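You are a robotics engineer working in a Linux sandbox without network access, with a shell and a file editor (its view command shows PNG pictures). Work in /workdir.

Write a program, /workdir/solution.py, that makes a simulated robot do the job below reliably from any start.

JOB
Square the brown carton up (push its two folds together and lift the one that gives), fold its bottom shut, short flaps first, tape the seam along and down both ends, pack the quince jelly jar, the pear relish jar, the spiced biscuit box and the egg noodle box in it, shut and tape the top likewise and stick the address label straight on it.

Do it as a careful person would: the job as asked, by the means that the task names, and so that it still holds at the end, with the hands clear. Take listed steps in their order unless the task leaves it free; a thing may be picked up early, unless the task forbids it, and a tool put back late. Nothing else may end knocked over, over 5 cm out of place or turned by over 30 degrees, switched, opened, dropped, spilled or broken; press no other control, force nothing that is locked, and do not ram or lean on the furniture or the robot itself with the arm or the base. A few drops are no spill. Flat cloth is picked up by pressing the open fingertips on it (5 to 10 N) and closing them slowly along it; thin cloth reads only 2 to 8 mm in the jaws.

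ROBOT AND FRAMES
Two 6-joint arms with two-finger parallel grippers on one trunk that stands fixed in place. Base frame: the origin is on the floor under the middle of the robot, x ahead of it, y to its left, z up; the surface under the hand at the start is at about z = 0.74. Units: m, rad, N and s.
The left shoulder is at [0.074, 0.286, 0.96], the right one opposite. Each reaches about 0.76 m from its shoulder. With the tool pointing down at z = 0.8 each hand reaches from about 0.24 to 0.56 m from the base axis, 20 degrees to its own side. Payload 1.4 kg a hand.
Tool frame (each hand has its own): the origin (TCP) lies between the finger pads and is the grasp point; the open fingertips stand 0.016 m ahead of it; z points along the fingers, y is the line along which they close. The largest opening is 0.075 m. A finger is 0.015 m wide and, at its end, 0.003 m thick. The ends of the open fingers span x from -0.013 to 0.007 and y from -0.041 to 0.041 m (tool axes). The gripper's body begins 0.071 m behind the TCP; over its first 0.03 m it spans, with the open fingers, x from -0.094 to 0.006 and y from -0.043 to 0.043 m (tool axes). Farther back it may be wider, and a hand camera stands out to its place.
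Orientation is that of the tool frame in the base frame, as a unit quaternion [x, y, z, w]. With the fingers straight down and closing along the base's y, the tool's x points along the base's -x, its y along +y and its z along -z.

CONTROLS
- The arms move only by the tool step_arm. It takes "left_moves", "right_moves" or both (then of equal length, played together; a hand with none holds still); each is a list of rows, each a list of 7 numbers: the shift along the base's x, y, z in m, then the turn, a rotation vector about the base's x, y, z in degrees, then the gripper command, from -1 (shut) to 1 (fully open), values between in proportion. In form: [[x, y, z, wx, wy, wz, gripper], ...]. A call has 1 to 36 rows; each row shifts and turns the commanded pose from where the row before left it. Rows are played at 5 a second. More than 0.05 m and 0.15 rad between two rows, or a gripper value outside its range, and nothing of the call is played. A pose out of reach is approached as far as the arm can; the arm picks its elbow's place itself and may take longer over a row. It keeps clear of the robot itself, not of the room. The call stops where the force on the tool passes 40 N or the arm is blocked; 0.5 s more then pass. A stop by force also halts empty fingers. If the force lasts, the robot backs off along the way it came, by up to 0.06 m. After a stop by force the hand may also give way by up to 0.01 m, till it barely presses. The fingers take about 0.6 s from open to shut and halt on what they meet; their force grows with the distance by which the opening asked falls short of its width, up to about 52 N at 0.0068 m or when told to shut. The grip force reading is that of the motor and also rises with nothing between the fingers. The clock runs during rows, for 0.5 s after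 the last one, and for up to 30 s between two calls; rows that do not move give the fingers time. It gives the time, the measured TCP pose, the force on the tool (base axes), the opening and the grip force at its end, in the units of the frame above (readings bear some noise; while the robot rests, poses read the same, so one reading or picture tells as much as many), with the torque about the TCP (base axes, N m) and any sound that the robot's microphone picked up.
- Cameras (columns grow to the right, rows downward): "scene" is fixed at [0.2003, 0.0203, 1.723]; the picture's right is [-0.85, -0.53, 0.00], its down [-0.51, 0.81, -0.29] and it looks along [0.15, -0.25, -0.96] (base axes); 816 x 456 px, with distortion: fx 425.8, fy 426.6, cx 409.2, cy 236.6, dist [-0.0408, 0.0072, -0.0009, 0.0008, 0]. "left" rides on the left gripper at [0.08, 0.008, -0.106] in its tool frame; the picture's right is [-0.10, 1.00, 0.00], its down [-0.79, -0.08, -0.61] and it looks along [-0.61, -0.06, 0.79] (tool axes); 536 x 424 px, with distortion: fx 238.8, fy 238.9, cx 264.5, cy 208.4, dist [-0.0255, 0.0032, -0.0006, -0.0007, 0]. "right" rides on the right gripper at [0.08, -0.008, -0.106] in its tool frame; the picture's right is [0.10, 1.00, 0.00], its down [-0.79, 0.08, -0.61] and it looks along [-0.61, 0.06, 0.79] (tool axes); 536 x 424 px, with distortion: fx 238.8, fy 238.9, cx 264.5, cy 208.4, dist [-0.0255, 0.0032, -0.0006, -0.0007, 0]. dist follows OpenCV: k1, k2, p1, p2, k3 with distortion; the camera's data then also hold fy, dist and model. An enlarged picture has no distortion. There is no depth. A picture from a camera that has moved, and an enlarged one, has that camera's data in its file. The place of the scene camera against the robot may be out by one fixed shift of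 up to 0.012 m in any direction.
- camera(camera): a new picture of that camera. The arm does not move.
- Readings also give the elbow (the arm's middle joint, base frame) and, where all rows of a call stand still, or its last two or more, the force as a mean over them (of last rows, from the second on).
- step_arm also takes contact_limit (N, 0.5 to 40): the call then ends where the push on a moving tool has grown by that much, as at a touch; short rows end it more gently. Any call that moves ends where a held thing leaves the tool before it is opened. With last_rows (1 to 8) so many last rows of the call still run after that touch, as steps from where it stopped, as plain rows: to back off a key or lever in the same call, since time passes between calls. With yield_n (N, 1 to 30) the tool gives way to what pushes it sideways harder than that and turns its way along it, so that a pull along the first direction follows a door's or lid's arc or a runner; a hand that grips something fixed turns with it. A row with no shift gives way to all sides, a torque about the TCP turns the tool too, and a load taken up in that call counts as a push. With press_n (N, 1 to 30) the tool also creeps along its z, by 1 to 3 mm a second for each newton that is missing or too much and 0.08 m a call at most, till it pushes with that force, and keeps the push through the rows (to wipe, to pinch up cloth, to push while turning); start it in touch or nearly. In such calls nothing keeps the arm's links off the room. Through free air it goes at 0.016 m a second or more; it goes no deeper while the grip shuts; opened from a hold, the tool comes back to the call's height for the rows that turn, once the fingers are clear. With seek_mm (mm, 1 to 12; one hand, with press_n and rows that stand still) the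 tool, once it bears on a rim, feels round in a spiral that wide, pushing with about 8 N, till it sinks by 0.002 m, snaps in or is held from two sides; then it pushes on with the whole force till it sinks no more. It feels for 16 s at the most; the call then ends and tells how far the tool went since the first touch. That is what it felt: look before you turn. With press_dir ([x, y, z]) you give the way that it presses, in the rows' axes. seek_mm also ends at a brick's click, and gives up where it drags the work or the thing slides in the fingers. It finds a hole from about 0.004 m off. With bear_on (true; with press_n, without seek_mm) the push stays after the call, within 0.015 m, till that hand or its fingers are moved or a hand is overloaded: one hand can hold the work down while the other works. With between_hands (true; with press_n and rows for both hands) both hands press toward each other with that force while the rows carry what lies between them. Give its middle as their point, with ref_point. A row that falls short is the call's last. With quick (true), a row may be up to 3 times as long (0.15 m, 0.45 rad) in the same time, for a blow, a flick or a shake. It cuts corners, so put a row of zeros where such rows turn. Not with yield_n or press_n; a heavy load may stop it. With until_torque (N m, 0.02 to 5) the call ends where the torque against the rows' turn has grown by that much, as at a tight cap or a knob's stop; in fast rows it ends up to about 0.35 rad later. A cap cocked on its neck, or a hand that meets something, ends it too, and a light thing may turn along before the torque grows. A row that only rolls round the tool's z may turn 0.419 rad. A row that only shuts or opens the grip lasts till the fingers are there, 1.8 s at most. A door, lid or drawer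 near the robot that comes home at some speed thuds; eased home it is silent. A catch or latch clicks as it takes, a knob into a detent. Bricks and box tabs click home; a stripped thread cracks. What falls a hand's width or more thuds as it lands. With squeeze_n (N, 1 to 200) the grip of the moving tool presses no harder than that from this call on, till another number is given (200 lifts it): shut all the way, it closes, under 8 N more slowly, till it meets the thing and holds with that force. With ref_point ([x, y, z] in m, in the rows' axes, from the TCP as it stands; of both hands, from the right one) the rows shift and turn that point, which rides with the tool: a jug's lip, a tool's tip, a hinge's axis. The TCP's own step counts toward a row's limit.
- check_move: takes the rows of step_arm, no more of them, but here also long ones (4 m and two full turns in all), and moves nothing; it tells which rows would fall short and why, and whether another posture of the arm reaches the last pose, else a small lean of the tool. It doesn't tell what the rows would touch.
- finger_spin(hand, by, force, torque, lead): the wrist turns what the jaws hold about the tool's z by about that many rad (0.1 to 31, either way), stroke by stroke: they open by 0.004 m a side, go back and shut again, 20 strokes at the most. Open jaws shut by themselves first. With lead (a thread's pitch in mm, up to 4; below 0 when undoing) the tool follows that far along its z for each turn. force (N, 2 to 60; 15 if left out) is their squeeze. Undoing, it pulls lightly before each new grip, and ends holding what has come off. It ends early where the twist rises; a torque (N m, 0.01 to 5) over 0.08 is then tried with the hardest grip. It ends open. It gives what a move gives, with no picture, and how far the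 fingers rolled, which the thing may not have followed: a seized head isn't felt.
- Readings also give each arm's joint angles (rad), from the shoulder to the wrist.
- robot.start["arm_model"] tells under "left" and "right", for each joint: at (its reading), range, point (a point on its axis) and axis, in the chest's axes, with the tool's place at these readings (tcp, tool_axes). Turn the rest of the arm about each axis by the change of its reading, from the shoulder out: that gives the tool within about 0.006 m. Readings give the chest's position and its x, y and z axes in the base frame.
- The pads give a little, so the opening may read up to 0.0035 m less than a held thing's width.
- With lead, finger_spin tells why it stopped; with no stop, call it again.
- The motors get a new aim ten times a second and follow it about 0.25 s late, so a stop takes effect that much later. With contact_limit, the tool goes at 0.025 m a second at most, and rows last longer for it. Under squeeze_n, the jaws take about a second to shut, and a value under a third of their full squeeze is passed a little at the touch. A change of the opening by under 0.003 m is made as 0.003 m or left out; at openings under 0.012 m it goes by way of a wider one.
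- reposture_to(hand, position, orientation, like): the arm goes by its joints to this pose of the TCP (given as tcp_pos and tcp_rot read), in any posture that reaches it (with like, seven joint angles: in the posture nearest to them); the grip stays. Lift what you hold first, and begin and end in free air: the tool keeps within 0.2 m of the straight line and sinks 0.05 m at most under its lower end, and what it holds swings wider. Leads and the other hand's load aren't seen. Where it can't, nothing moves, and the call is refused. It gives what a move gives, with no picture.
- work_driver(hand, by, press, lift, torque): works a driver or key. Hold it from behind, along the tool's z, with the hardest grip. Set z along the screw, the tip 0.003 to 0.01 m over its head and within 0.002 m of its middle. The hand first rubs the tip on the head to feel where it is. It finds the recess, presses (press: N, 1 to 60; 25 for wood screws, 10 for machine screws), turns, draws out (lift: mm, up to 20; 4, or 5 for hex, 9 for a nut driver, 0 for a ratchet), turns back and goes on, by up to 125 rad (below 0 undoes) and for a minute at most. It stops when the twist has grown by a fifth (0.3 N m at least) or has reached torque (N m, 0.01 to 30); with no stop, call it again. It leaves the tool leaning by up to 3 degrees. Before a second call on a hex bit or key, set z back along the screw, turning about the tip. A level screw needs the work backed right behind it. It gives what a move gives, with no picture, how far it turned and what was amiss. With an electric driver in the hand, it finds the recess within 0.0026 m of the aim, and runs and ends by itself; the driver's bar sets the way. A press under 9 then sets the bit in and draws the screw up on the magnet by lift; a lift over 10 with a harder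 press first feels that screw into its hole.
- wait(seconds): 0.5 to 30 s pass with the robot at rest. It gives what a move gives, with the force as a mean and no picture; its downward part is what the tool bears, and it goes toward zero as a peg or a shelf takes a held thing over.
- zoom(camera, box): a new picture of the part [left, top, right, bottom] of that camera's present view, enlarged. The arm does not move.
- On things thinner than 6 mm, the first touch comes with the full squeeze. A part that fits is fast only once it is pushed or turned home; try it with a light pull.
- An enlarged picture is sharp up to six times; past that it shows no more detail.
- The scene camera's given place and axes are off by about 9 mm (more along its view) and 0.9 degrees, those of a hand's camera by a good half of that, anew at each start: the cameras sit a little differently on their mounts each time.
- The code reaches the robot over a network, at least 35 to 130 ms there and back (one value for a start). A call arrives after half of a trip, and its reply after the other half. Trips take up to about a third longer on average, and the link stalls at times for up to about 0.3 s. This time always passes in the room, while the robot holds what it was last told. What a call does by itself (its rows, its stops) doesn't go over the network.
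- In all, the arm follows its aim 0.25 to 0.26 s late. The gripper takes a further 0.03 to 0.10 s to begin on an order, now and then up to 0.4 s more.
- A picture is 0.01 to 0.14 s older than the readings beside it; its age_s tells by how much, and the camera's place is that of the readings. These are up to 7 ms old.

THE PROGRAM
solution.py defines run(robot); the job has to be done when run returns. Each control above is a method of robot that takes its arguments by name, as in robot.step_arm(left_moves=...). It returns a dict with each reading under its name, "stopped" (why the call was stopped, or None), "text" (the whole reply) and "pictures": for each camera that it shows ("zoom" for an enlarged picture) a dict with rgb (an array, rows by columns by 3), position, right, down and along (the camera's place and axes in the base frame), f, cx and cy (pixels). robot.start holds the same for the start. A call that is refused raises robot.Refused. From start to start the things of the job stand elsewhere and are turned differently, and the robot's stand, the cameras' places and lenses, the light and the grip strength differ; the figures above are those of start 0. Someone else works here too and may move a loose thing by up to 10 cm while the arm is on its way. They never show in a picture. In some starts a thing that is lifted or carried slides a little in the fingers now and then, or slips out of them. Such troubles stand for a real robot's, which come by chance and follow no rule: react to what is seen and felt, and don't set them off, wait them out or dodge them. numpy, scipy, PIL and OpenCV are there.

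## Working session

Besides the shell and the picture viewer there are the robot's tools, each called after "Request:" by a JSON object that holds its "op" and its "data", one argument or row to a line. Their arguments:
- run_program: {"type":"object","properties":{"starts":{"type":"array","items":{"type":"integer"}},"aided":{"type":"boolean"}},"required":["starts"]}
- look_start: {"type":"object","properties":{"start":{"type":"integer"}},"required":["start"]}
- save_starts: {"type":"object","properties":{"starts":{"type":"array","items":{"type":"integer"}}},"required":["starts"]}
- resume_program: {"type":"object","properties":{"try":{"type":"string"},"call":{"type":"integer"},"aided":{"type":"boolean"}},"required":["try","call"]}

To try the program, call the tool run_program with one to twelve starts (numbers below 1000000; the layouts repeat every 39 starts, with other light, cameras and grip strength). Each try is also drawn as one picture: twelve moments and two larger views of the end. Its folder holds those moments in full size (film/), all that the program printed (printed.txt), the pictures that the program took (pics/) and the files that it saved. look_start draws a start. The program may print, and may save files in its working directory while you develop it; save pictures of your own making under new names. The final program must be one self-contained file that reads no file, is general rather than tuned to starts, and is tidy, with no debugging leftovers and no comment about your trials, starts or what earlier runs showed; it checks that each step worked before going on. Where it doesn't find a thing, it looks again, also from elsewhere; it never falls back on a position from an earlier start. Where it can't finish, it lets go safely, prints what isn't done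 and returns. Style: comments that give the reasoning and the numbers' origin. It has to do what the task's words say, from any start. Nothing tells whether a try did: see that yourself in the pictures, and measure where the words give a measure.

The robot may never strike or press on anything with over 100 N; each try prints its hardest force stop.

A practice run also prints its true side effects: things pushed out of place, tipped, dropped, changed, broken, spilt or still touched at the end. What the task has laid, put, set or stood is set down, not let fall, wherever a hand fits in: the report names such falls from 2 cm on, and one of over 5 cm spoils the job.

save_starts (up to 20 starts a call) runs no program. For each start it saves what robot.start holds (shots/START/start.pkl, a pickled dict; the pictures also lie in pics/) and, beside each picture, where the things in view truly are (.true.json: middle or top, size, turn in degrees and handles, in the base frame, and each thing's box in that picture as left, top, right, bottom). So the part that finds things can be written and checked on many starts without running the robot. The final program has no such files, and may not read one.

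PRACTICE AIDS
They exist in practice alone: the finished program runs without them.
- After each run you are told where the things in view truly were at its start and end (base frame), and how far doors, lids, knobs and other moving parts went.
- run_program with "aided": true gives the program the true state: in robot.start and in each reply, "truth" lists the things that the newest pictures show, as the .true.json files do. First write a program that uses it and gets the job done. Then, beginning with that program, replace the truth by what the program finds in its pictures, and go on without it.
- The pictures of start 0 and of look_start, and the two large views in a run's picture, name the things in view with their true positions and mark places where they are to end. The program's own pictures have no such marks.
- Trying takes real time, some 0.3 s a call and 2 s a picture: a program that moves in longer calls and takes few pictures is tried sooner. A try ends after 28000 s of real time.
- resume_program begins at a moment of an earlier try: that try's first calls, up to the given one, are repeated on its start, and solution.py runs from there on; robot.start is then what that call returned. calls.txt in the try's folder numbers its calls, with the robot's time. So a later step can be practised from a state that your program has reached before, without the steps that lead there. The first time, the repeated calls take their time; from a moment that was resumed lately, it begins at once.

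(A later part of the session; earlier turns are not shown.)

```bash
cd /workdir; ls; wc -l src/* exp/car0.py exp/flap1.py exp/gun0.py
```

```text
__pycache__
exp
mk.sh
pics
runs
shots
solution.py
src
start0
tools
view
  169 src/a_math.py
  241 src/b_rig.py
  190 src/c_calib.py
  117 src/d_space.py
  164 src/dev0.py
   58 src/dev1.py
  132 src/z_dev.py
   39 exp/car0.py
  127 exp/flap1.py
   26 exp/gun0.py
 1263 total
```

```bash
cd /workdir; cat src/a_math.py src/b_rig.py
```

```text
import math

import cv2
import numpy as np
from scipy.optimize import least_squares
from scipy.spatial.transform import Rotation

X, Y, Z = np.eye(3)
TABLE = 0.74
BOARD = TABLE + 0.008  # top of the two wooden boards


class Trouble(Exception):
    """A step cannot be done; the text says which."""


# ---------------------------------------------------------------- geometry

def vec(*values):
    return np.array(values, float)


def norm(v):
    return float(np.linalg.norm(v))


def unit(v):
    return np.asarray(v, float) / np.linalg.norm(v)


def cross(a, b):
    return np.array([a[1] * b[2] - a[2] * b[1], a[2] * b[0] - a[0] * b[2], a[0] * b[1] - a[1] * b[0]])


def turn(rotvec):
    return cv2.Rodrigues(np.asarray(rotvec, float))[0]


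def rot(axis, degrees):
    return turn(unit(axis) * math.radians(degrees))


def rotvec(R):
    return Rotation.from_matrix(R).as_rotvec()


def cos(degrees):
    return math.cos(math.radians(degrees))


def sin(degrees):
    return math.sin(math.radians(degrees))


def heading(v):
    return math.degrees(math.atan2(v[1], v[0]))


def wrap(degrees, period=360):
    return (degrees + period / 2) % period - period / 2


def axes(z, x=None, y=None):
    """Right-handed axes with this z, and x or y as near as can be to the given one."""
    z = unit(z)
    if x is None:
        x = cross(y, z)
    x = unit(x - z * np.dot(x, z))
    return np.column_stack([x, cross(z, x), z])


class Pose:
    """A frame: origin p and axes R. pose @ pose chains frames, pose @ points places points."""

    def __init__(self, p=(0, 0, 0), R=np.eye(3)):
        self.p, self.R = np.array(p, float), np.array(R, float)

    def __matmul__(self, other):
        if isinstance(other, Pose):
            return Pose(self.p + self.R @ other.p, self.R @ other.R)
        return self.p + np.asarray(other, float) @ self.R.T

    def __add__(self, shift):
        return Pose(self.p + shift, self.R)

    def __sub__(self, shift):
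        return Pose(self.p - shift, self.R)

    def inv(self):
        return Pose(-self.p @ self.R, self.R.T)

    def toward(self, other, share):
        return Pose(self.p + share * (other.p - self.p), turn(share * rotvec(other.R @ self.R.T)) @ self.R)

    def turned(self, R, about):
        return Pose(about + R @ (self.p - about), R @ self.R)


# ---------------------------------------------------------------- arm model
# Lengths and joint ranges are those of robot.start["arm_model"], whose third joint is fixed
# and left out here. side is +1 for the right arm and -1 for the left, its mirror image.

RANGE = np.array([[-2.583, 3.019], [-1.536, 2.059], [0.035, 3.054],
                  [-1.536, 1.536], [0.035, 3.107], [-2.059, 2.059]])
UPPER_ARM, FOREARM, WRIST = vec(0, 0, 0.264), vec(-0.06, 0, 0.245), vec(0, 0, 0.074)
HAND = vec(0.044, 0, 0.1664)  # from the fifth joint to the TCP, tool axes
TIP = vec(-0.003, 0, 0.016)  # middle of the fingers' ends, tool axes


def chain(side, q):
    """A point on each joint's axis, the axes, and the tool's pose."""
    R = turn(side * q[0] * Z)
    at = vec(0.06, -0.3 * side, 0.96)
    points, spins = [at], [side * Z]
    at = at + 0.02 * R[:, 0]
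    for angle, link in zip(q[1:4], (UPPER_ARM, FOREARM, WRIST)):
        points.append(at)
        spins.append(R[:, 1])
        R = R @ turn(angle * Y)
        at = at + R @ link
    spins.append(side * R[:, 0])
    R = R @ turn(side * (q[4] - math.pi / 2) * X)
    spins.append(side * R[:, 2])
    R = R @ turn(side * q[5] * Z)
    return np.array(points + [at, at]), np.array(spins), Pose(at + R @ HAND, R)


def forward(side, q):
    return chain(side, q)[2]


def inverse(side, pose):
    """The joint angles of a tool pose (elbow up), or None beyond the arm's length."""
    w = pose.p - pose.R @ HAND - vec(0.06, -0.3 * side, 0.96)
    azimuth = math.atan2(w[1], w[0])
    R = turn(-azimuth * Z) @ pose.R
    pitch = math.atan2(R[0, 2], R[2, 2])
    out = math.hypot(w[0], w[1]) - 0.02 - WRIST[2] * math.sin(pitch)
    up = w[2] - WRIST[2] * math.cos(pitch)
    a, b = UPPER_ARM[2], math.hypot(FOREARM[0], FOREARM[2])
    bend = (out * out + up * up - a * a - b * b) / (2 * a * b)
    if abs(bend) > 1:
        return None
    bend = math.acos(bend)
    q2 = math.atan2(out, up) - math.atan2(b * math.sin(bend), a + b * math.cos(bend))
    q3 = bend + math.atan2(-FOREARM[0], FOREARM[2])
    level = vec(math.cos(pitch), 0, -math.sin(pitch))
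    return vec(side * azimuth, q2, q3, wrap(pitch - q2 - q3, 2 * math.pi),
               math.acos(min(1, max(-1, side * R[1, 2]))),
               side * math.atan2(cross(level, R[:, 0]) @ R[:, 2], level @ R[:, 0]))


def joint_torques(side, q, loads):
    """Torques at the joints of forces given as (point in tool axes, force in base axes)."""
    points, spins, tool = chain(side, q)
    torques = np.zeros(6)
    for at, force in loads:
        torques += (spins * np.cross(tool @ at - points, force)).sum(1)
    return torques


def own_weight(side, q):
    """Torques of the arm's weight, from rough link masses (kg) at the links' middles."""
    points, spins, tool = chain(side, q)
    middles = [*(points[1:4] + points[2:5]) / 2, points[4], tool @ vec(-0.035, 0, -0.09)]
    torques = np.zeros(6)
    for last, (mass, at) in enumerate(zip((1.4, 1.0, 0.46, 0.35, 0.65), middles), 2):
        torques[:last] += (spins * np.cross(at - points, -9.81 * mass * Z)).sum(1)[:last]
    return torques


# ---------------------------------------------------------------- driving the arms
# Each joint is a spring between its aim and its reading, with dry friction. These figures
# follow from how far the readings trail the aims under known loads. Leading the aim by
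# torque / stiffness makes a hand rest where it is wanted and push with a chosen force.

STIFFNESS = vec(80, 80, 80, 10, 10, 10)  # N m / rad
FRICTION = vec(0.35, 0.75, 0.55, 0.06, 0.065, 0.047)  # N m
FLEX = np.radians([0.05, 0.05, 0.08, 0.45, 0.45, 0.45])  # rad / N m, beyond what the motors read
PLAY = math.radians(0.26)  # slack of the first joint; weight takes up that of the others
WIDEST = 0.075


class Arm:
    """One arm. Poses and joint angles are true ones unless their name says read or aim."""

    def __init__(self, name):
        self.name, self.side = name, 1 if name == "right" else -1
        self.offset = np.zeros(6)  # true minus read joint angles, found by calibrate()
        self.mount = None  # the hand camera in tool axes
        self.carried = []  # weight of what is held, as loads for joint_torques
        self.held = np.zeros((0, 4))  # its shape, as balls in tool axes
        self.lead, self.trim, self.slack = np.zeros(6), np.zeros(6), 0.0
        self.aim = self.goal = self.grip = None

    def take_reading(self, reply):
        self.read = np.delete(np.array(reply[self.name + "_joint angles"], float), 2)
        self.read_pose = Pose(reply[self.name + "_tcp_pos"],
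                              Rotation.from_quat(reply[self.name + "_tcp_rot"]).as_matrix())
        self.width = reply[self.name + "_gripper_width"]

    def sag(self, q):
        weight = own_weight(self.side, q) + joint_torques(self.side, q, self.carried)
        return FLEX * weight + vec(self.slack, 0, 0, 0, 0, 0)

    @property
    def q(self):
        return self.read + self.offset + self.sag(self.read) - FLEX * self.strain()

    @property
    def pose(self):
        return forward(self.side, self.q)

    @property
    def tip(self):
        return self.pose @ TIP

    @property
    def target(self):
        return forward(self.side, self.goal)

    def forget_aim(self):
        """After a stop the robot aims at where it stands."""
        self.aim = self.read_pose
        self.lead, self.trim, self.push = np.zeros(6), np.zeros(6), np.zeros(6)
        self.goal, self.force = self.q, None

    def room(self, q):
        """How far (rad) the nearest joint is from its end."""
        if q is None:
            return -9.0
        return min((q - self.offset - RANGE[:, 0]).min(), (RANGE[:, 1] - q + self.offset).min())

    def solve(self, pose):
        q = inverse(self.side, pose)
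        if self.room(q) < -0.03:
            raise Trouble(f"the {self.name} hand cannot reach {np.round(pose.p, 2)}")
        return q

    def line(self, *poses, step=0.025, rows=1):
        """Joint angles, one set a row, along straight lines through the poses."""
        path, start = [], self.target
        for end in poses:
            count = math.ceil(max(rows, norm(end.p - start.p) / step, norm(rotvec(end.R @ start.R.T)) / (4 * step)))
            path += [self.solve(start.toward(end, k / count)) for k in range(1, count + 1)]
            start = end
        return path

    def aim_for(self, q, push):
        """The aim that brings the joints to q while they exert the torques push."""
        moved = q - self.goal
        self.lead = np.clip(self.lead + 8 * moved, -FRICTION / STIFFNESS, FRICTION / STIFFNESS)
        self.slack = float(np.clip(self.slack - moved[0], -PLAY, PLAY))
        self.trim *= np.exp(-np.abs(moved) / 0.15)  # what held in one posture fades in the next
        self.goal, self.push = q, push
        torques = push - joint_torques(self.side, q, self.carried)
        aim = q - self.offset - self.sag(q) + torques / STIFFNESS + FLEX * push + self.lead + self.trim
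        aim = np.clip(aim, RANGE[:, 0] + 0.004, RANGE[:, 1] - 0.004)
        aim[2] = max(aim[2], 0.27)  # short of the stretched elbow, where two postures meet
        return forward(self.side, aim)

    def correct(self):
        """A joint that fell short gets more of a lead; one that overshot is led back."""
        error = self.goal - self.q
        error[np.abs(error) < 0.0006] = 0
        self.trim = np.clip(self.trim + error * (error * self.lead > 0), -0.04, 0.04)
        self.lead = np.where(error == 0, self.lead, np.sign(error) * FRICTION / STIFFNESS)

    def strain(self):
        """Torques that the joints exert on what the hand touches, from how far they trail."""
        aimed = inverse(self.side, self.aim)
        trail = np.zeros(6) if aimed is None else aimed - self.read - self.lead - self.trim
        return trail * STIFFNESS + joint_torques(self.side, self.read, self.carried)

    def felt(self, at=TIP):
        """The force that the hand exerts at a point given in tool axes."""
        points, spins, tool = chain(self.side, self.q)
        levers = np.cross(spins, tool @ at - points)
        return np.linalg.lstsq(levers / FRICTION[:, None], self.strain() / FRICTION, rcond=None)[0]


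class Rig:
    """The robot: plays paths of true joint angles and takes pictures with true camera poses."""

    def __init__(self, robot):
        self.robot = robot
        self.left, self.right = self.arms = Arm("left"), Arm("right")
        for arm in self.arms:
            arm.take_reading(robot.start)
            arm.forget_aim()
            arm.grip = WIDEST
            arm.mount = arm.read_pose.inv() @ View(robot.start["pictures"][arm.name]).pose
        self.scene = View(robot.start["pictures"]["scene"]).pose
        self.scene_error = Pose()

    def play(self, paths, forces=None, grips=None, **options):
        """Play {arm: path} together; False if the robot stopped on the way.

        forces maps an arm to the (point in tool axes, force) that it exerts at the path's end,
        or to a list of these, one a row. grips maps an arm to its opening (m) at the end."""
        count = max(map(len, paths.values()))
        tracks = {}
        for arm, path in paths.items():
            force, push0, grip0 = (forces or {}).get(arm), arm.push, arm.grip
            arm.grip = (grips or {}).get(arm, grip0)
            tracks[arm] = [(arm.aim, grip0)]
            for k in range(count):
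                q, share = path[min(k, len(path) - 1)], (k + 1) / count
                if isinstance(force, list):
                    push = joint_torques(arm.side, q, [force[min(k, len(force) - 1)]])
                else:
                    push = (1 - share) * push0 + share * joint_torques(arm.side, q, [force] if force else [])
                tracks[arm].append((arm.aim_for(q, push), grip0 + share * (arm.grip - grip0)))
            arm.aim, arm.force = tracks[arm][-1][0], force[-1] if isinstance(force, list) else force
        rows = {arm: [] for arm in paths}
        for k in range(count):
            steps = {arm: (t[k + 1][0].p - t[k][0].p, rotvec(t[k + 1][0].R @ t[k][0].R.T))
                     for arm, t in tracks.items()}
            # A row may be 0.05 m and 0.15 rad long at the most.
            parts = max(1 + int(max(norm(shift) / 0.048, norm(spin) / 0.145)) for shift, spin in steps.values())
            for arm, (shift, spin) in steps.items():
                grip = min(1.0, max(-1.0, 2 * tracks[arm][k + 1][1] / WIDEST - 1))
                rows[arm] += [[*(shift / parts).tolist(), *np.degrees(spin / parts).tolist(), float(grip)]] * parts
        for first in range(0, len(next(iter(rows.values()))), 36):
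            moves = {arm.name + "_moves": r[first:first + 36] for arm, r in rows.items()}
            reply = self.reply = self.robot.step_arm(**moves, **options)
            for arm in self.arms:
                arm.take_reading(reply)
            if reply["stopped"] or "out of reach" in reply["text"]:
                for arm in paths:
                    arm.forget_aim()
                return False
        return True

    def move(self, arm, *poses, force=None, grip=None, step=0.025, rows=1, **options):
        """Straight lines of one hand; force is exerted at the fingertips."""
        return self.play({arm: arm.line(*poses, step=step, rows=rows)},
                         None if force is None else {arm: (TIP, force)},
                         None if grip is None else {arm: grip}, **options)

    def settle(self, *arms, within=0.0012):
        """Work off what friction or a springy load has left between the goal and the hand."""
        for _ in range(3):
            off = [arm for arm in arms if norm(arm.pose.p - arm.target.p) > within]
            if not off:
                return
            for arm in off:
                arm.correct()
            self.play({arm: [arm.goal] * 2 for arm in off}, {arm: arm.force for arm in off})

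    def look(self, arm=None, box=None):
        """A picture by a hand's camera or, with no arm, the scene's; enlarged if box is given."""
        name = arm.name if arm else "scene"
        if box is None:
            reply = self.robot.camera(camera=name)
        else:
            reply, name = self.robot.zoom(camera=name, box=[int(round(b)) for b in box]), "zoom"
        view = View(reply["pictures"][name], arm)
        if arm:
            view.pose = arm.pose @ arm.mount
        else:
            view.pose = self.scene_error @ view.pose
        return view


def joint_line(side, start, end, step=0.035):
    """Joint angles, one set a row, on the straight way in joint space; eased at both ends."""
    probes = [forward(side, start + (end - start) * k / 8) for k in range(9)]
    length = sum(max(norm(a.p - b.p), norm(rotvec(a.R @ b.R.T)) / 3.6) for a, b in zip(probes, probes[1:]))
    count = math.ceil(length / step) + 2
    speeds = np.minimum(1, np.minimum(np.arange(count) + 1, count - np.arange(count)) / 2.5)
    return [start + (end - start) * share for share in np.cumsum(speeds) / speeds.sum()]


# ---------------------------------------------------------------- pictures

class View:
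    """A picture with its camera's pose (x right, y down, z along) and lens."""

    def __init__(self, picture, arm=None):
        self.rgb, self.arm = np.ascontiguousarray(picture["rgb"]), arm
        U, _, W = np.linalg.svd(np.column_stack([picture["right"], picture["down"], picture["along"]]))
        self.pose = Pose(picture["position"], U @ W)
        self.f = picture["f"]
        self.K = np.array([[self.f, 0, picture["cx"]], [0, picture.get("fy", self.f), picture["cy"]], [0, 0, 1]])
        self.dist = np.array(picture.get("dist", np.zeros(5)), float)
        self.size = self.rgb.shape[1::-1]
        if arm:
            self.q, self.width = arm.q - arm.offset, arm.width

    def project(self, points):
        """Pixels of base-frame points; far outside the picture for points that it cannot show."""
        c = (np.asarray(points, float) - self.pose.p) @ self.pose.R
        x, y = c[..., 0] / np.maximum(c[..., 2], 1e-3), c[..., 1] / np.maximum(c[..., 2], 1e-3)
        k1, k2, p1, p2, k3 = self.dist
        r2 = np.minimum(x * x + y * y, 3.0)  # the lens model holds within the field of view only
        radial = 1 + r2 * (k1 + r2 * (k2 + r2 * k3))
        xc, yc = np.clip(x, -2, 2), np.clip(y, -2, 2)
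        u = x * radial + 2 * p1 * xc * yc + p2 * (r2 + 2 * xc * xc)
        v = y * radial + 2 * p2 * xc * yc + p1 * (r2 + 2 * yc * yc)
        return np.stack([self.K[0, 0] * u + self.K[0, 2], self.K[1, 1] * v + self.K[1, 2]], -1)

    def sight(self, pixels):
        """Lines of sight through pixels in the camera's axes, with z = 1."""
        flat = cv2.undistortPoints(np.asarray(pixels, float).reshape(-1, 1, 2), self.K, self.dist).reshape(-1, 2)
        return np.column_stack([flat, np.ones(len(flat))])

    def on_level(self, pixels, z):
        rays = self.sight(pixels) @ self.pose.R.T
        return self.pose.p + rays * ((z - self.pose.p[2]) / rays[:, 2])[:, None]
```

```bash
cd /workdir; cat src/c_calib.py src/d_space.py src/z_dev.py
```

```text
# ---------------------------------------------------------------- calibration
# The joints' zeros are out by a few degrees, which puts a hand some 2 cm off. Pictures of the
# table from a few postures of each arm pin them down, and the three cameras' mounts as well.

# Outline of the open gripper in its own camera's picture, with a margin.
OWN_GRIPPER = np.array([[200, 155], [45, 285], [40, 350], [100, 424], [450, 424], [495, 335], [455, 265],
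                        [340, 150], [305, 175], [305, 295], [225, 295], [235, 175]])


def features(view):
    """Lines of sight, RootSIFT descriptors and colours of a picture's features."""
    grey = cv2.cvtColor(view.rgb, cv2.COLOR_RGB2GRAY)
    grey = (255 * (grey / 255) ** 0.7).astype(np.uint8)  # lifts the faint pattern of the table
    mask = np.full(grey.shape, 255, np.uint8)
    if view.arm:
        cv2.fillPoly(mask, [OWN_GRIPPER], 0)
    sift = cv2.SIFT_create(2500, contrastThreshold=0.01, enable_precise_upscale=True)
    keys, words = sift.detectAndCompute(grey, mask)
    pixels = np.array([k.pt for k in keys])
    column, row = pixels.astype(int).T
    return view.sight(pixels), np.sqrt(words / words.sum(1, keepdims=True)), cv2.blur(view.rgb, (5, 5))[row, column]


def pair_up(words_a, words_b):
    """Indices of features that are each other's clearly best match."""
    alike = words_a @ words_b.T
    best = alike.argmax(1)
    second, first = np.sqrt(np.maximum(2 - 2 * np.partition(alike, -2, axis=1)[:, -2:], 0)).T
    good = (first < 0.8 * second) & (alike.argmax(0)[best] == np.arange(len(best)))
    return np.nonzero(good)[0], best[good]


class Survey:
    """Bundle adjustment of the views.

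    Unknowns: for each arm 6 joint offsets and the shift and turn of its camera (12 each), the
    shift and turn of the scene camera (6), and 6 small joint errors for each view."""

    def __init__(self, views):
        self.views = views
        self.given = [view.pose for view in views]
        self.x = np.zeros(30 + 6 * len(views))
        # Spreads: from the stated errors of joints and mounts, and the joints' play.
        arm = [0.04] * 6 + [0.003] * 3 + [0.005] * 3
        self.spread = np.array(arm * 2 + [0.008] * 3 + [0.012] * 3 + [0.002] * 6 * len(views))
        self.sights, words, self.colours = zip(*map(features, views))
        pairs = [(i, j, *pair_up(words[i], words[j])) for i in range(len(views)) for j in range(i)]
        self.matches = np.array([(i, a, j, b) for i, j, As, Bs in pairs if len(As) >= 10 for a, b in zip(As, Bs)])

    def cameras(self, x):
        """Camera places, axes, and the derivatives of their shifts and turns by x."""
        places, frames, slopes = [], [], np.zeros((len(self.views), 6, len(x)))
        for k, view in enumerate(self.views):
            if view.arm:
                at, own = 6 + 6 * view.arm.side, 30 + 6 * k
                points, spins, tool = chain(view.arm.side, view.q + x[at:at + 6] + x[own:own + 6])
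                pose = tool @ self.shifted(view.arm.mount, x[at + 6:at + 12])
                joints = np.hstack([np.cross(spins, pose.p - points), spins]).T
                slopes[k, :, at:at + 6] = slopes[k, :, own:own + 6] = joints
                slopes[k, :, at + 6:at + 12] = np.kron(np.eye(2), tool.R)
            else:
                pose = self.shifted(self.given[k], x[24:30])
                slopes[k, :, 24:30] = np.eye(6)
            places.append(pose.p)
            frames.append(pose.R)
        return np.array(places), np.array(frames), slopes

    @staticmethod
    def shifted(pose, by):
        return Pose(pose.p + by[:3], turn(by[3:]) @ pose.R)

    def rough(self):
        """Fit the joint offsets so that matched lines of sight meet; keep the matches that do."""
        i, a, j, b = self.matches.T
        sight_a, sight_b = (np.array([unit(self.sights[v][k]) for v, k in zip(vs, ks)]) for vs, ks in ((i, a), (j, b)))
        free = np.r_[0:6, 12:18]

        def misses(offsets):
            self.x[free] = offsets
            places, frames, _ = self.cameras(self.x)
            ray_a, ray_b = np.einsum("nij,nj->ni", frames[i], sight_a), np.einsum("nij,nj->ni", frames[j], sight_b)
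            base = places[j] - places[i]
            side_a, side_b = np.cross(base, ray_a), np.cross(base, ray_b)
            return 240 * (side_a * ray_b).sum(1) / np.sqrt((side_a ** 2 + side_b ** 2).sum(1) + 1e-9)

        offsets = np.zeros(12)
        for pixels in (15, 6, 3):
            offsets = least_squares(lambda o: np.r_[misses(o), o / 0.03], offsets, loss="cauchy", f_scale=pixels).x
        self.matches = self.matches[np.abs(misses(offsets)) < 7]

    def tracks(self):
        """Groups of (view, feature) that show one and the same point."""
        group = {}
        for i, a, j, b in self.matches.tolist():
            one, other = group.setdefault((i, a), [(i, a)]), group.setdefault((j, b), [(j, b)])
            if not {v for v, _ in one} & {v for v, _ in other}:
                one += other
                group.update((seen, one) for seen in other)
        return [t for t in {id(t): t for t in group.values()}.values() if len(t) >= 3]

    def adjust(self):
        """Gauss-Newton on the pixel errors; returns how many features fit in each view."""
        tracks = self.tracks()
        view, point = np.array([(v, n) for n, t in enumerate(tracks) for v, _ in t]).T
        sight = np.array([self.sights[v][k] for t in tracks for v, k in t])
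        focal = np.array([v.f for v in self.views])[view]
        # Points on the green table, or on the tan boards and flat carton, have a known height.
        red, green, _ = np.array([np.mean([self.colours[v][k] for v, k in t], 0) for t in tracks]).T
        level = np.where(red > 1.15 * green, BOARD + 0.0015, TABLE)
        level_spread = np.where(red > 1.15 * green, 0.003, 0.002)

        def summed(values):
            total = np.zeros((len(tracks),) + values.shape[1:])
            np.add.at(total, point, values)
            return total

        places, frames, _ = self.cameras(self.x)
        rays = np.einsum("nij,nj->ni", frames[view], sight / np.linalg.norm(sight, axis=1)[:, None])
        across = np.eye(3) - rays[:, :, None] * rays[:, None, :]
        P = np.linalg.solve(summed(across) + 1e-9 * np.eye(3), summed(across @ places[view][:, :, None]))[..., 0]
        for pixels in (8, 8, 5, 5, 3, 3, 2, 2, 1.5, 1, 1, 1, 0.7, 0.7, 0.7, 0.7):
            places, frames, slopes = self.cameras(self.x)
            away = P[point] - places[view]
            c = np.einsum("nji,nj->ni", frames[view], away)
            error = (c[:, :2] / c[:, 2:] - sight[:, :2]) * focal[:, None]
            size = np.linalg.norm(error, axis=1)
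            weight = (c[:, 2] > 0.05) / (1 + (size / pixels) ** 2) / 0.4 ** 2  # features are good to 0.4 px
            lens = np.concatenate([np.broadcast_to(np.eye(2), (len(c), 2, 2)), -(c[:, :2] / c[:, 2:])[..., None]], 2)
            by_point = lens @ frames[view].transpose(0, 2, 1) * (focal / c[:, 2])[:, None, None]
            by_camera = np.concatenate([-by_point, np.cross(by_point, away[:, None])], 2)
            H_point = summed(np.einsum("n,nai,naj->nij", weight, by_point, by_point)) + 10 * np.eye(3)
            g_point = summed(np.einsum("n,nai,na->ni", weight, by_point, error))
            if pixels <= 1:
                height = P[:, 2] - level
                flat = (np.abs(height) < 0.012) & (P[:, 0] > 0.22) & (P[:, 0] < 0.9) & (np.abs(P[:, 1]) < 0.8)
                pull = flat / (level_spread ** 2 + height ** 2)
                H_point[:, 2, 2] += pull
                g_point[:, 2] += pull * height
            by_x = np.einsum("nai,nij->naj", by_camera, slopes[view]) * np.sqrt(weight)[:, None, None]
            mixed = summed(np.einsum("nai,naj->nij", by_point * np.sqrt(weight)[:, None, None], by_x))
            solved = np.linalg.solve(H_point, mixed)
            by_x = by_x.reshape(-1, len(self.x))
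            H = by_x.T @ by_x - np.tensordot(mixed, solved, ((0, 1), (0, 1))) + np.diag(self.spread ** -2)
            g = (by_x.T @ (error * np.sqrt(weight)[:, None]).ravel() - np.einsum("tij,ti->j", solved, g_point)
                 + self.x / self.spread ** 2)
            step = -np.linalg.solve(H, g)
            P -= np.linalg.solve(H_point, g_point[..., None])[..., 0] + solved @ step
            self.x += step
        self.doubt = np.linalg.inv(H)
        self.points = P[summed(size < 1) >= 3]
        return np.bincount(view[size < 1], minlength=len(self.views))

    def apply(self, rig):
        places, frames, _ = self.cameras(self.x)
        for view, given, place, frame in zip(self.views, self.given, places, frames):
            view.pose = Pose(place, frame)
            if not view.arm:
                rig.scene_error = view.pose @ given.inv()
        for arm in rig.arms:
            at = 6 + 6 * arm.side
            arm.offset, arm.mount = self.x[at:at + 6].copy(), self.shifted(arm.mount, self.x[at + 6:at + 12])
            arm.goal = arm.goal + arm.offset


# Postures (degrees) for the survey, the same for both arms: every joint takes a wide range of
# angles, the table stays in view, and the hand keeps 0.09 m above the tallest thing on it.
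SURVEY = np.radians([[-25, -20, 120, 60, 60, -80], [30, 35, 75, 80, 115, -65], [55, 25, 105, 75, 135, -100],
                     [60, 0, 135, 10, 135, -55], [55, 45, 50, 80, 120, 35], [30, 15, 90, 80, 110, 90],
                     [-10, 5, 130, 15, 35, 85], [-35, 25, 105, 80, 50, 70]])
PARKED = np.radians([-55, -10, 100, 75, 90, 0])  # out to the side, clear of the work and of the scene camera


def calibrate(rig):
    """Find the joint offsets and camera mounts; returns the views with their true poses."""
    rig.play({arm: joint_line(arm.side, arm.goal, PARKED) for arm in rig.arms})
    views = [rig.look()]
    for arm in rig.arms:
        for q in SURVEY:
            rig.play({arm: joint_line(arm.side, arm.goal, q, step=0.04) + [q]})
            views.append(rig.look(arm))
        rig.play({arm: joint_line(arm.side, arm.goal, PARKED)})
    survey = Survey(views)
    survey.rough()
    fitting = survey.adjust()
    print("calibration:", fitting, np.degrees(survey.x[:6]).round(2), np.degrees(survey.x[12:18]).round(2))
    survey.apply(rig)
    rig.landmarks = survey.points
    return views


# ---------------------------------------------------------------- keeping clear
# The arms are covered with balls (rows of x, y, z, radius) and the room with boxes.

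class Box:
    def __init__(self, pose, size):
        self.pose, self.half = pose, np.asarray(size, float) / 2

    def gaps(self, balls):
        beyond = np.abs((balls[:, :3] - self.pose.p) @ self.pose.R) - self.half
        return np.linalg.norm(np.maximum(beyond, 0), axis=1) + np.minimum(beyond.max(1), 0) - balls[:, 3]

    def corners(self):
        return self.pose @ (self.half * [[x, y, z] for x in (-1, 1) for y in (-1, 1) for z in (-1, 1)])


TABLE_TOP = Box(Pose((0.7, 0, TABLE - 0.05)), (1.05, 3, 0.1))
CHEST = Box(Pose((0, 0, 0.85)), (0.27, 0.8, 0.14))


def string_of(start, end, radius, count):
    return np.column_stack([np.linspace(start, end, count), np.full(count, radius)])


def placed(pose, balls):
    return np.column_stack([pose @ balls[:, :3], balls[:, 3]])


# A finger is a flat triangle, straight along x = 0.006: its z, how far it spans toward -x, and
# half its thickness. The inner face is at y = 0.
FINGER = np.vstack([string_of((0.006 - half, half, z), (half - span, half, z), half, 2 + int(span / 0.018))
                    for z, span, half in ((0.0145, 0.008, 0.0015), (0.007, 0.014, 0.002), (0, 0.02, 0.0025),
                                          (-0.01, 0.029, 0.004), (-0.02, 0.038, 0.005), (-0.03, 0.049, 0.007),
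                                          (-0.042, 0.062, 0.009), (-0.063, 0.096, 0.0125))])
PALM = np.vstack([string_of((-0.082, y, -0.085), (-0.008, y, -0.085), 0.016, 5) for y in (-0.03, 0, 0.03)]
                 + [string_of((-0.044, 0, -0.11), (-0.044, 0, -0.14), 0.032, 2), [[-0.083, 0, -0.103, 0.017]],
                    string_of((0, 0, -0.125), (0.06, 0, -0.125), 0.011, 4), [[0.085, 0, -0.12, 0.021]]])


def hand_balls(width):
    finger = FINGER + (0, width / 2, 0, 0)
    return np.vstack([finger, finger * (1, -1, 1, 1), PALM])


def arm_balls(arm, q, width=None):
    """Balls round the hand, what it holds, the wrist and the forearm; and round the upper arm."""
    points, spins, tool = chain(arm.side, q)
    hand = placed(tool, np.vstack([hand_balls(arm.grip if width is None else width), arm.held]))
    wrist = string_of(points[4] - 0.03 * spins[4], points[4] + 0.03 * spins[4], 0.036, 3)
    return (np.vstack([hand, wrist, string_of(points[3], points[2], 0.05, 6)]),
            string_of(points[1], points[2], 0.05, 6))


def ball_gap(these, those):
    return (np.linalg.norm(these[:, None, :3] - those[:, :3], axis=2) - these[:, 3:] - those[:, 3]).min()


def clearance(arm, q, boxes, others=None, width=None):
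    """The least gap between the arm and the boxes, its own upper arm and the balls others."""
    balls, upper = arm_balls(arm, q, width)
    gaps = [box.gaps(balls).min() for box in boxes] + [ball_gap(balls[:-6], upper) + 0.02]
    if others is not None:
        near = others[np.linalg.norm(others[:, :3] - balls[0, :3], axis=1) < 0.6]
        gaps += [ball_gap(balls, near) - 0.01] if len(near) else []
    return min(gaps)


def find_way(arm, start, end, boxes, others):
    """Joint-space corners of a free way from start to end (RRT-Connect, then shortened).

    It keeps 0.03 m off everything, less only as it nears an end that is itself closer."""
    reach = vec(0.45, 0.4, 0.35, 0.22, 0.18, 0.1 + 0.15 * bool(len(arm.held)))  # m of travel per rad
    ends = [(q, clearance(arm, q, boxes, others) - 0.003) for q in (start, end)]

    def free(q):
        wanted = min([0.03] + [gap + 0.15 * norm((q - at) * reach) for at, gap in ends])
        return clearance(arm, q, boxes, others) >= wanted

    def open_between(a, b):
        count = 1 + int(norm((b - a) * reach) / 0.015)
        return all(free(a + (b - a) * k / count) for k in sorted(range(1, count + 1), key=lambda k: -(k & -k)))

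    if open_between(start, end):
        return [start, end]
    chance = np.random.default_rng(0)
    trees = [[[start]], [[end]]]
    for attempt in range(1500):
        mine, theirs = trees[attempt % 2], trees[1 - attempt % 2]
        aim = start + (end - start) * chance.random() + chance.normal(size=6) * chance.uniform(0.03, 0.2) / reach
        aim = np.clip(aim, RANGE[:, 0] + arm.offset + (0, 0, 0.4, 0, 0, 0), RANGE[:, 1] + arm.offset)
        branch = min(mine, key=lambda b: norm((b[-1] - aim) * reach))
        new = branch[-1] + (aim - branch[-1]) * min(1, 0.12 / norm((aim - branch[-1]) * reach))
        if not open_between(branch[-1], new):
            continue
        mine.append(branch + [new])
        meeting = min(theirs, key=lambda b: norm((b[-1] - new) * reach))
        if open_between(new, meeting[-1]):
            way = (mine[-1] + meeting[::-1])[::-1 if attempt % 2 else 1]
            short = [0]
            while short[-1] < len(way) - 1:
                short.append(next((k for k in range(len(way) - 1, short[-1] + 1, -1)
                                   if open_between(way[short[-1]], way[k])), short[-1] + 1))
            return [way[k] for k in short]
    raise Trouble(f"the {arm.name} arm finds no free way")


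def travel(rig, arm, goal, boxes, grip=None, step=0.035):
    """Take a hand through free air to a pose or to joint angles; grip is set on the way."""
    end = arm.solve(goal) if isinstance(goal, Pose) else goal
    other = rig.left if arm is rig.right else rig.right
    grip0, arm.grip = arm.grip, max(arm.grip, grip or 0)
    way = find_way(arm, arm.goal, end, [TABLE_TOP, CHEST, *boxes], np.vstack(arm_balls(other, other.goal)))
    arm.grip = grip0
    path = [q for a, b in zip(way, way[1:]) for q in joint_line(arm.side, a, b, step) + [b]]
    if not rig.play({arm: path}, grips=None if grip is None else {arm: grip}):
        raise Trouble(f"the {arm.name} arm was stopped on its way")


# ================================================================ dev harness
import json, os, pickle, sys, types, traceback, time
np.set_printoptions(precision=4, suppress=True, linewidth=170)
DRY = False
DOWN = np.diag([-1., 1, -1])


TMAP = Pose((-0.005, -0.004, 0), rot(Z, -1.25))


def tmap(x):
    x = dict(x)
    for k in ('centre', 'pivot', 'top', 'handles'):
        if k in x: x[k] = (TMAP @ x[k]).round(4).tolist()
    if 'axis' in x: x['axis'] = (TMAP.R @ x['axis']).tolist()
    if 'yaw' in x: x['yaw'] += heading(TMAP.R[:, 0])
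    return x


class Proxy:
    def __init__(s, robot):
        s.r, s.start, s.n, s.T, s.t, s.Refused = robot, robot.start, 0, {}, robot.start['time_s'], robot.Refused
        s.note(robot.start)

    def note(s, rep):
        s.now = {x['name'].replace('brown carton ', ''): tmap(x) for x in rep.get('truth') or []}
        s.T.update(s.now); s.t = rep.get('time_s', s.t)

    def __getattr__(s, name):
        def call(**kw):
            rep = getattr(s.r, name)(**kw); s.n += 1; s.note(rep)
            t = rep['text']
            if rep.get('stopped'): print(f'   [{s.n}] STOP', rep['stopped'][:150])
            if 'out of reach' in t and name == 'step_arm':
                i = t.index('out of reach'); print(f'   [{s.n}] SHORT', t[max(0, i - 12):i + 170].replace('\n', ' '))
            for l in t.split('\n'):
                if any(k in l for k in ('sound', 'heard', 'thud', 'click', 'microphone')): print(f'   [{s.n}] SOUND', l[:150])
            return rep
        return call


def _register():
    m = sys.modules.setdefault('sol', types.ModuleType('sol'))
    for k, v in list(globals().items()):
        if isinstance(v, type) and v.__module__ in (__name__, 'builtins', 'sol') and k not in dir(__builtins__):
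            v.__module__ = 'sol'; setattr(m, k, v)


def ck(name, rig, st=None):
    _register(); r = rig.robot; rig.robot = None
    pickle.dump((rig, st, r.n, r.T), open(f'ck_{name}.pkl', 'wb')); rig.robot = r
    print(f'== ck {name} call {r.n} t={r.t}')


def begin(robot, path=None):
    global PX
    PX = Proxy(robot); _register()
    if path and robot.start['time_s'] > 0:
        rig, st, PX.n, T = pickle.load(open('/workdir/runs/' + path, 'rb')); rig.robot = PX; PX.T = {**T, **PX.T}
        for a in rig.arms: a.__dict__.setdefault('held', np.zeros((0, 4))); a.__dict__.setdefault('force', None)
        return rig, st
    return Rig(PX), None


def tg(name):
    x = PX.now.get(name)
    return x and {k: x[k] for k in x if k in ('centre', 'yaw', 'tilt', 'handles', 'foot_top_z', 'now')}


def tr(tag=''):
    s = f'{tag} [{PX.n}]'; x = PX.now.get('brown carton')
    if x: s += f" C={x['centre']} yaw={x['yaw']} tilt={x['tilt']}"
    for n, x in sorted(PX.now.items()):
        if 'now' in x: s += f" {''.join(w[0] for w in n.split())}={x['now']:.0f}"
    print(s)


def show(arm, tag='', at=TIP):
    print(f'{tag} [{PX.n}] {arm.name[0]} p={arm.pose.p} err={np.round(1000 * (arm.pose.p - arm.target.p), 1)} '
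          f'rerr={np.degrees(rotvec(arm.pose.R @ arm.target.R.T)).round(1)} F={arm.felt(at).round(1)} w={arm.width}')


def jgo(rig, arm, pose, grip=None, **kw):
    return rig.play({arm: joint_line(arm.side, arm.goal, arm.solve(pose), **kw)}, grips=None if grip is None else {arm: grip})


def zoom_at(rig, p, half, arm=None, tag=None):
    v = View(PX.start['pictures'][arm.name if arm else 'scene']) if not hasattr(rig, 'proto') else rig.proto[arm.name if arm else 'scene']
    v.pose = arm.pose @ arm.mount if arm else rig.scene_error @ rig.scene
    u = v.project(p); hh = half * v.f / ((np.asarray(p) - v.pose.p) @ v.pose.R[:, 2]); W, H = v.size; hh = min(hh, H / 2); hw = hh * W / H
    u = np.clip(u, (hw, hh), (W - hw, H - hh))
    z = rig.look(arm, [u[0] - hw, u[1] - hh, u[0] + hw, u[1] + hh])
    if tag: keep(z, tag)
    return z


def keep(view, tag):
    cv2.imwrite(f'k{PX.n:03d}_{tag}.jpg', view.rgb[..., ::-1], [cv2.IMWRITE_JPEG_QUALITY, 92]); return view


def eye_pose(arm, eye, at):
    best = None
    for a in range(0, 360, 15):
        T = Pose(eye, axes(np.asarray(at) - eye, x=X + 0.01 * Y) @ rot(Z, a)) @ arm.mount.inv(); q = inverse(arm.side, T)
        if q is None: continue
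        m = min(arm.room(q), 0.4) - 0.1 * abs(q[5])
        if best is None or m > best[0]: best = m, T
    return best[1]


def mark(view, pts, col=(255, 0, 0)):
    for u in view.project(np.array(pts)).reshape(-1, 2):
        if abs(u).max() < 5000: cv2.drawMarker(view.rgb, (int(round(u[0])), int(round(u[1]))), col, cv2.MARKER_CROSS, 9, 1)
    return view


def hand_marks(view, arm):
    w = arm.width / 2
    return mark(view, arm.pose @ np.array([[x, s * y, z] for s in (1, -1) for x, y, z in ((0.006, w, 0.015), (-0.008, w, 0.015), (0.006, w + 0.025, -0.06), (-0.096, w + 0.025, -0.06))] + [[0.085, 0, -0.125]]))


LOG = []
_play = Rig.play
def _logged(self, paths, *a, **k):
    r = _play(self, paths, *a, **k)
    for arm in paths:
        LOG.append((PX.n, arm.side, inverse(arm.side, arm.aim), arm.read, arm.lead.copy(), arm.trim.copy(), arm.push.copy(), bool(arm.carried), arm.goal - arm.q))
    if not DRY: pickle.dump(LOG, open('log.pkl', 'wb'))
    return r
Rig.play = _logged
```

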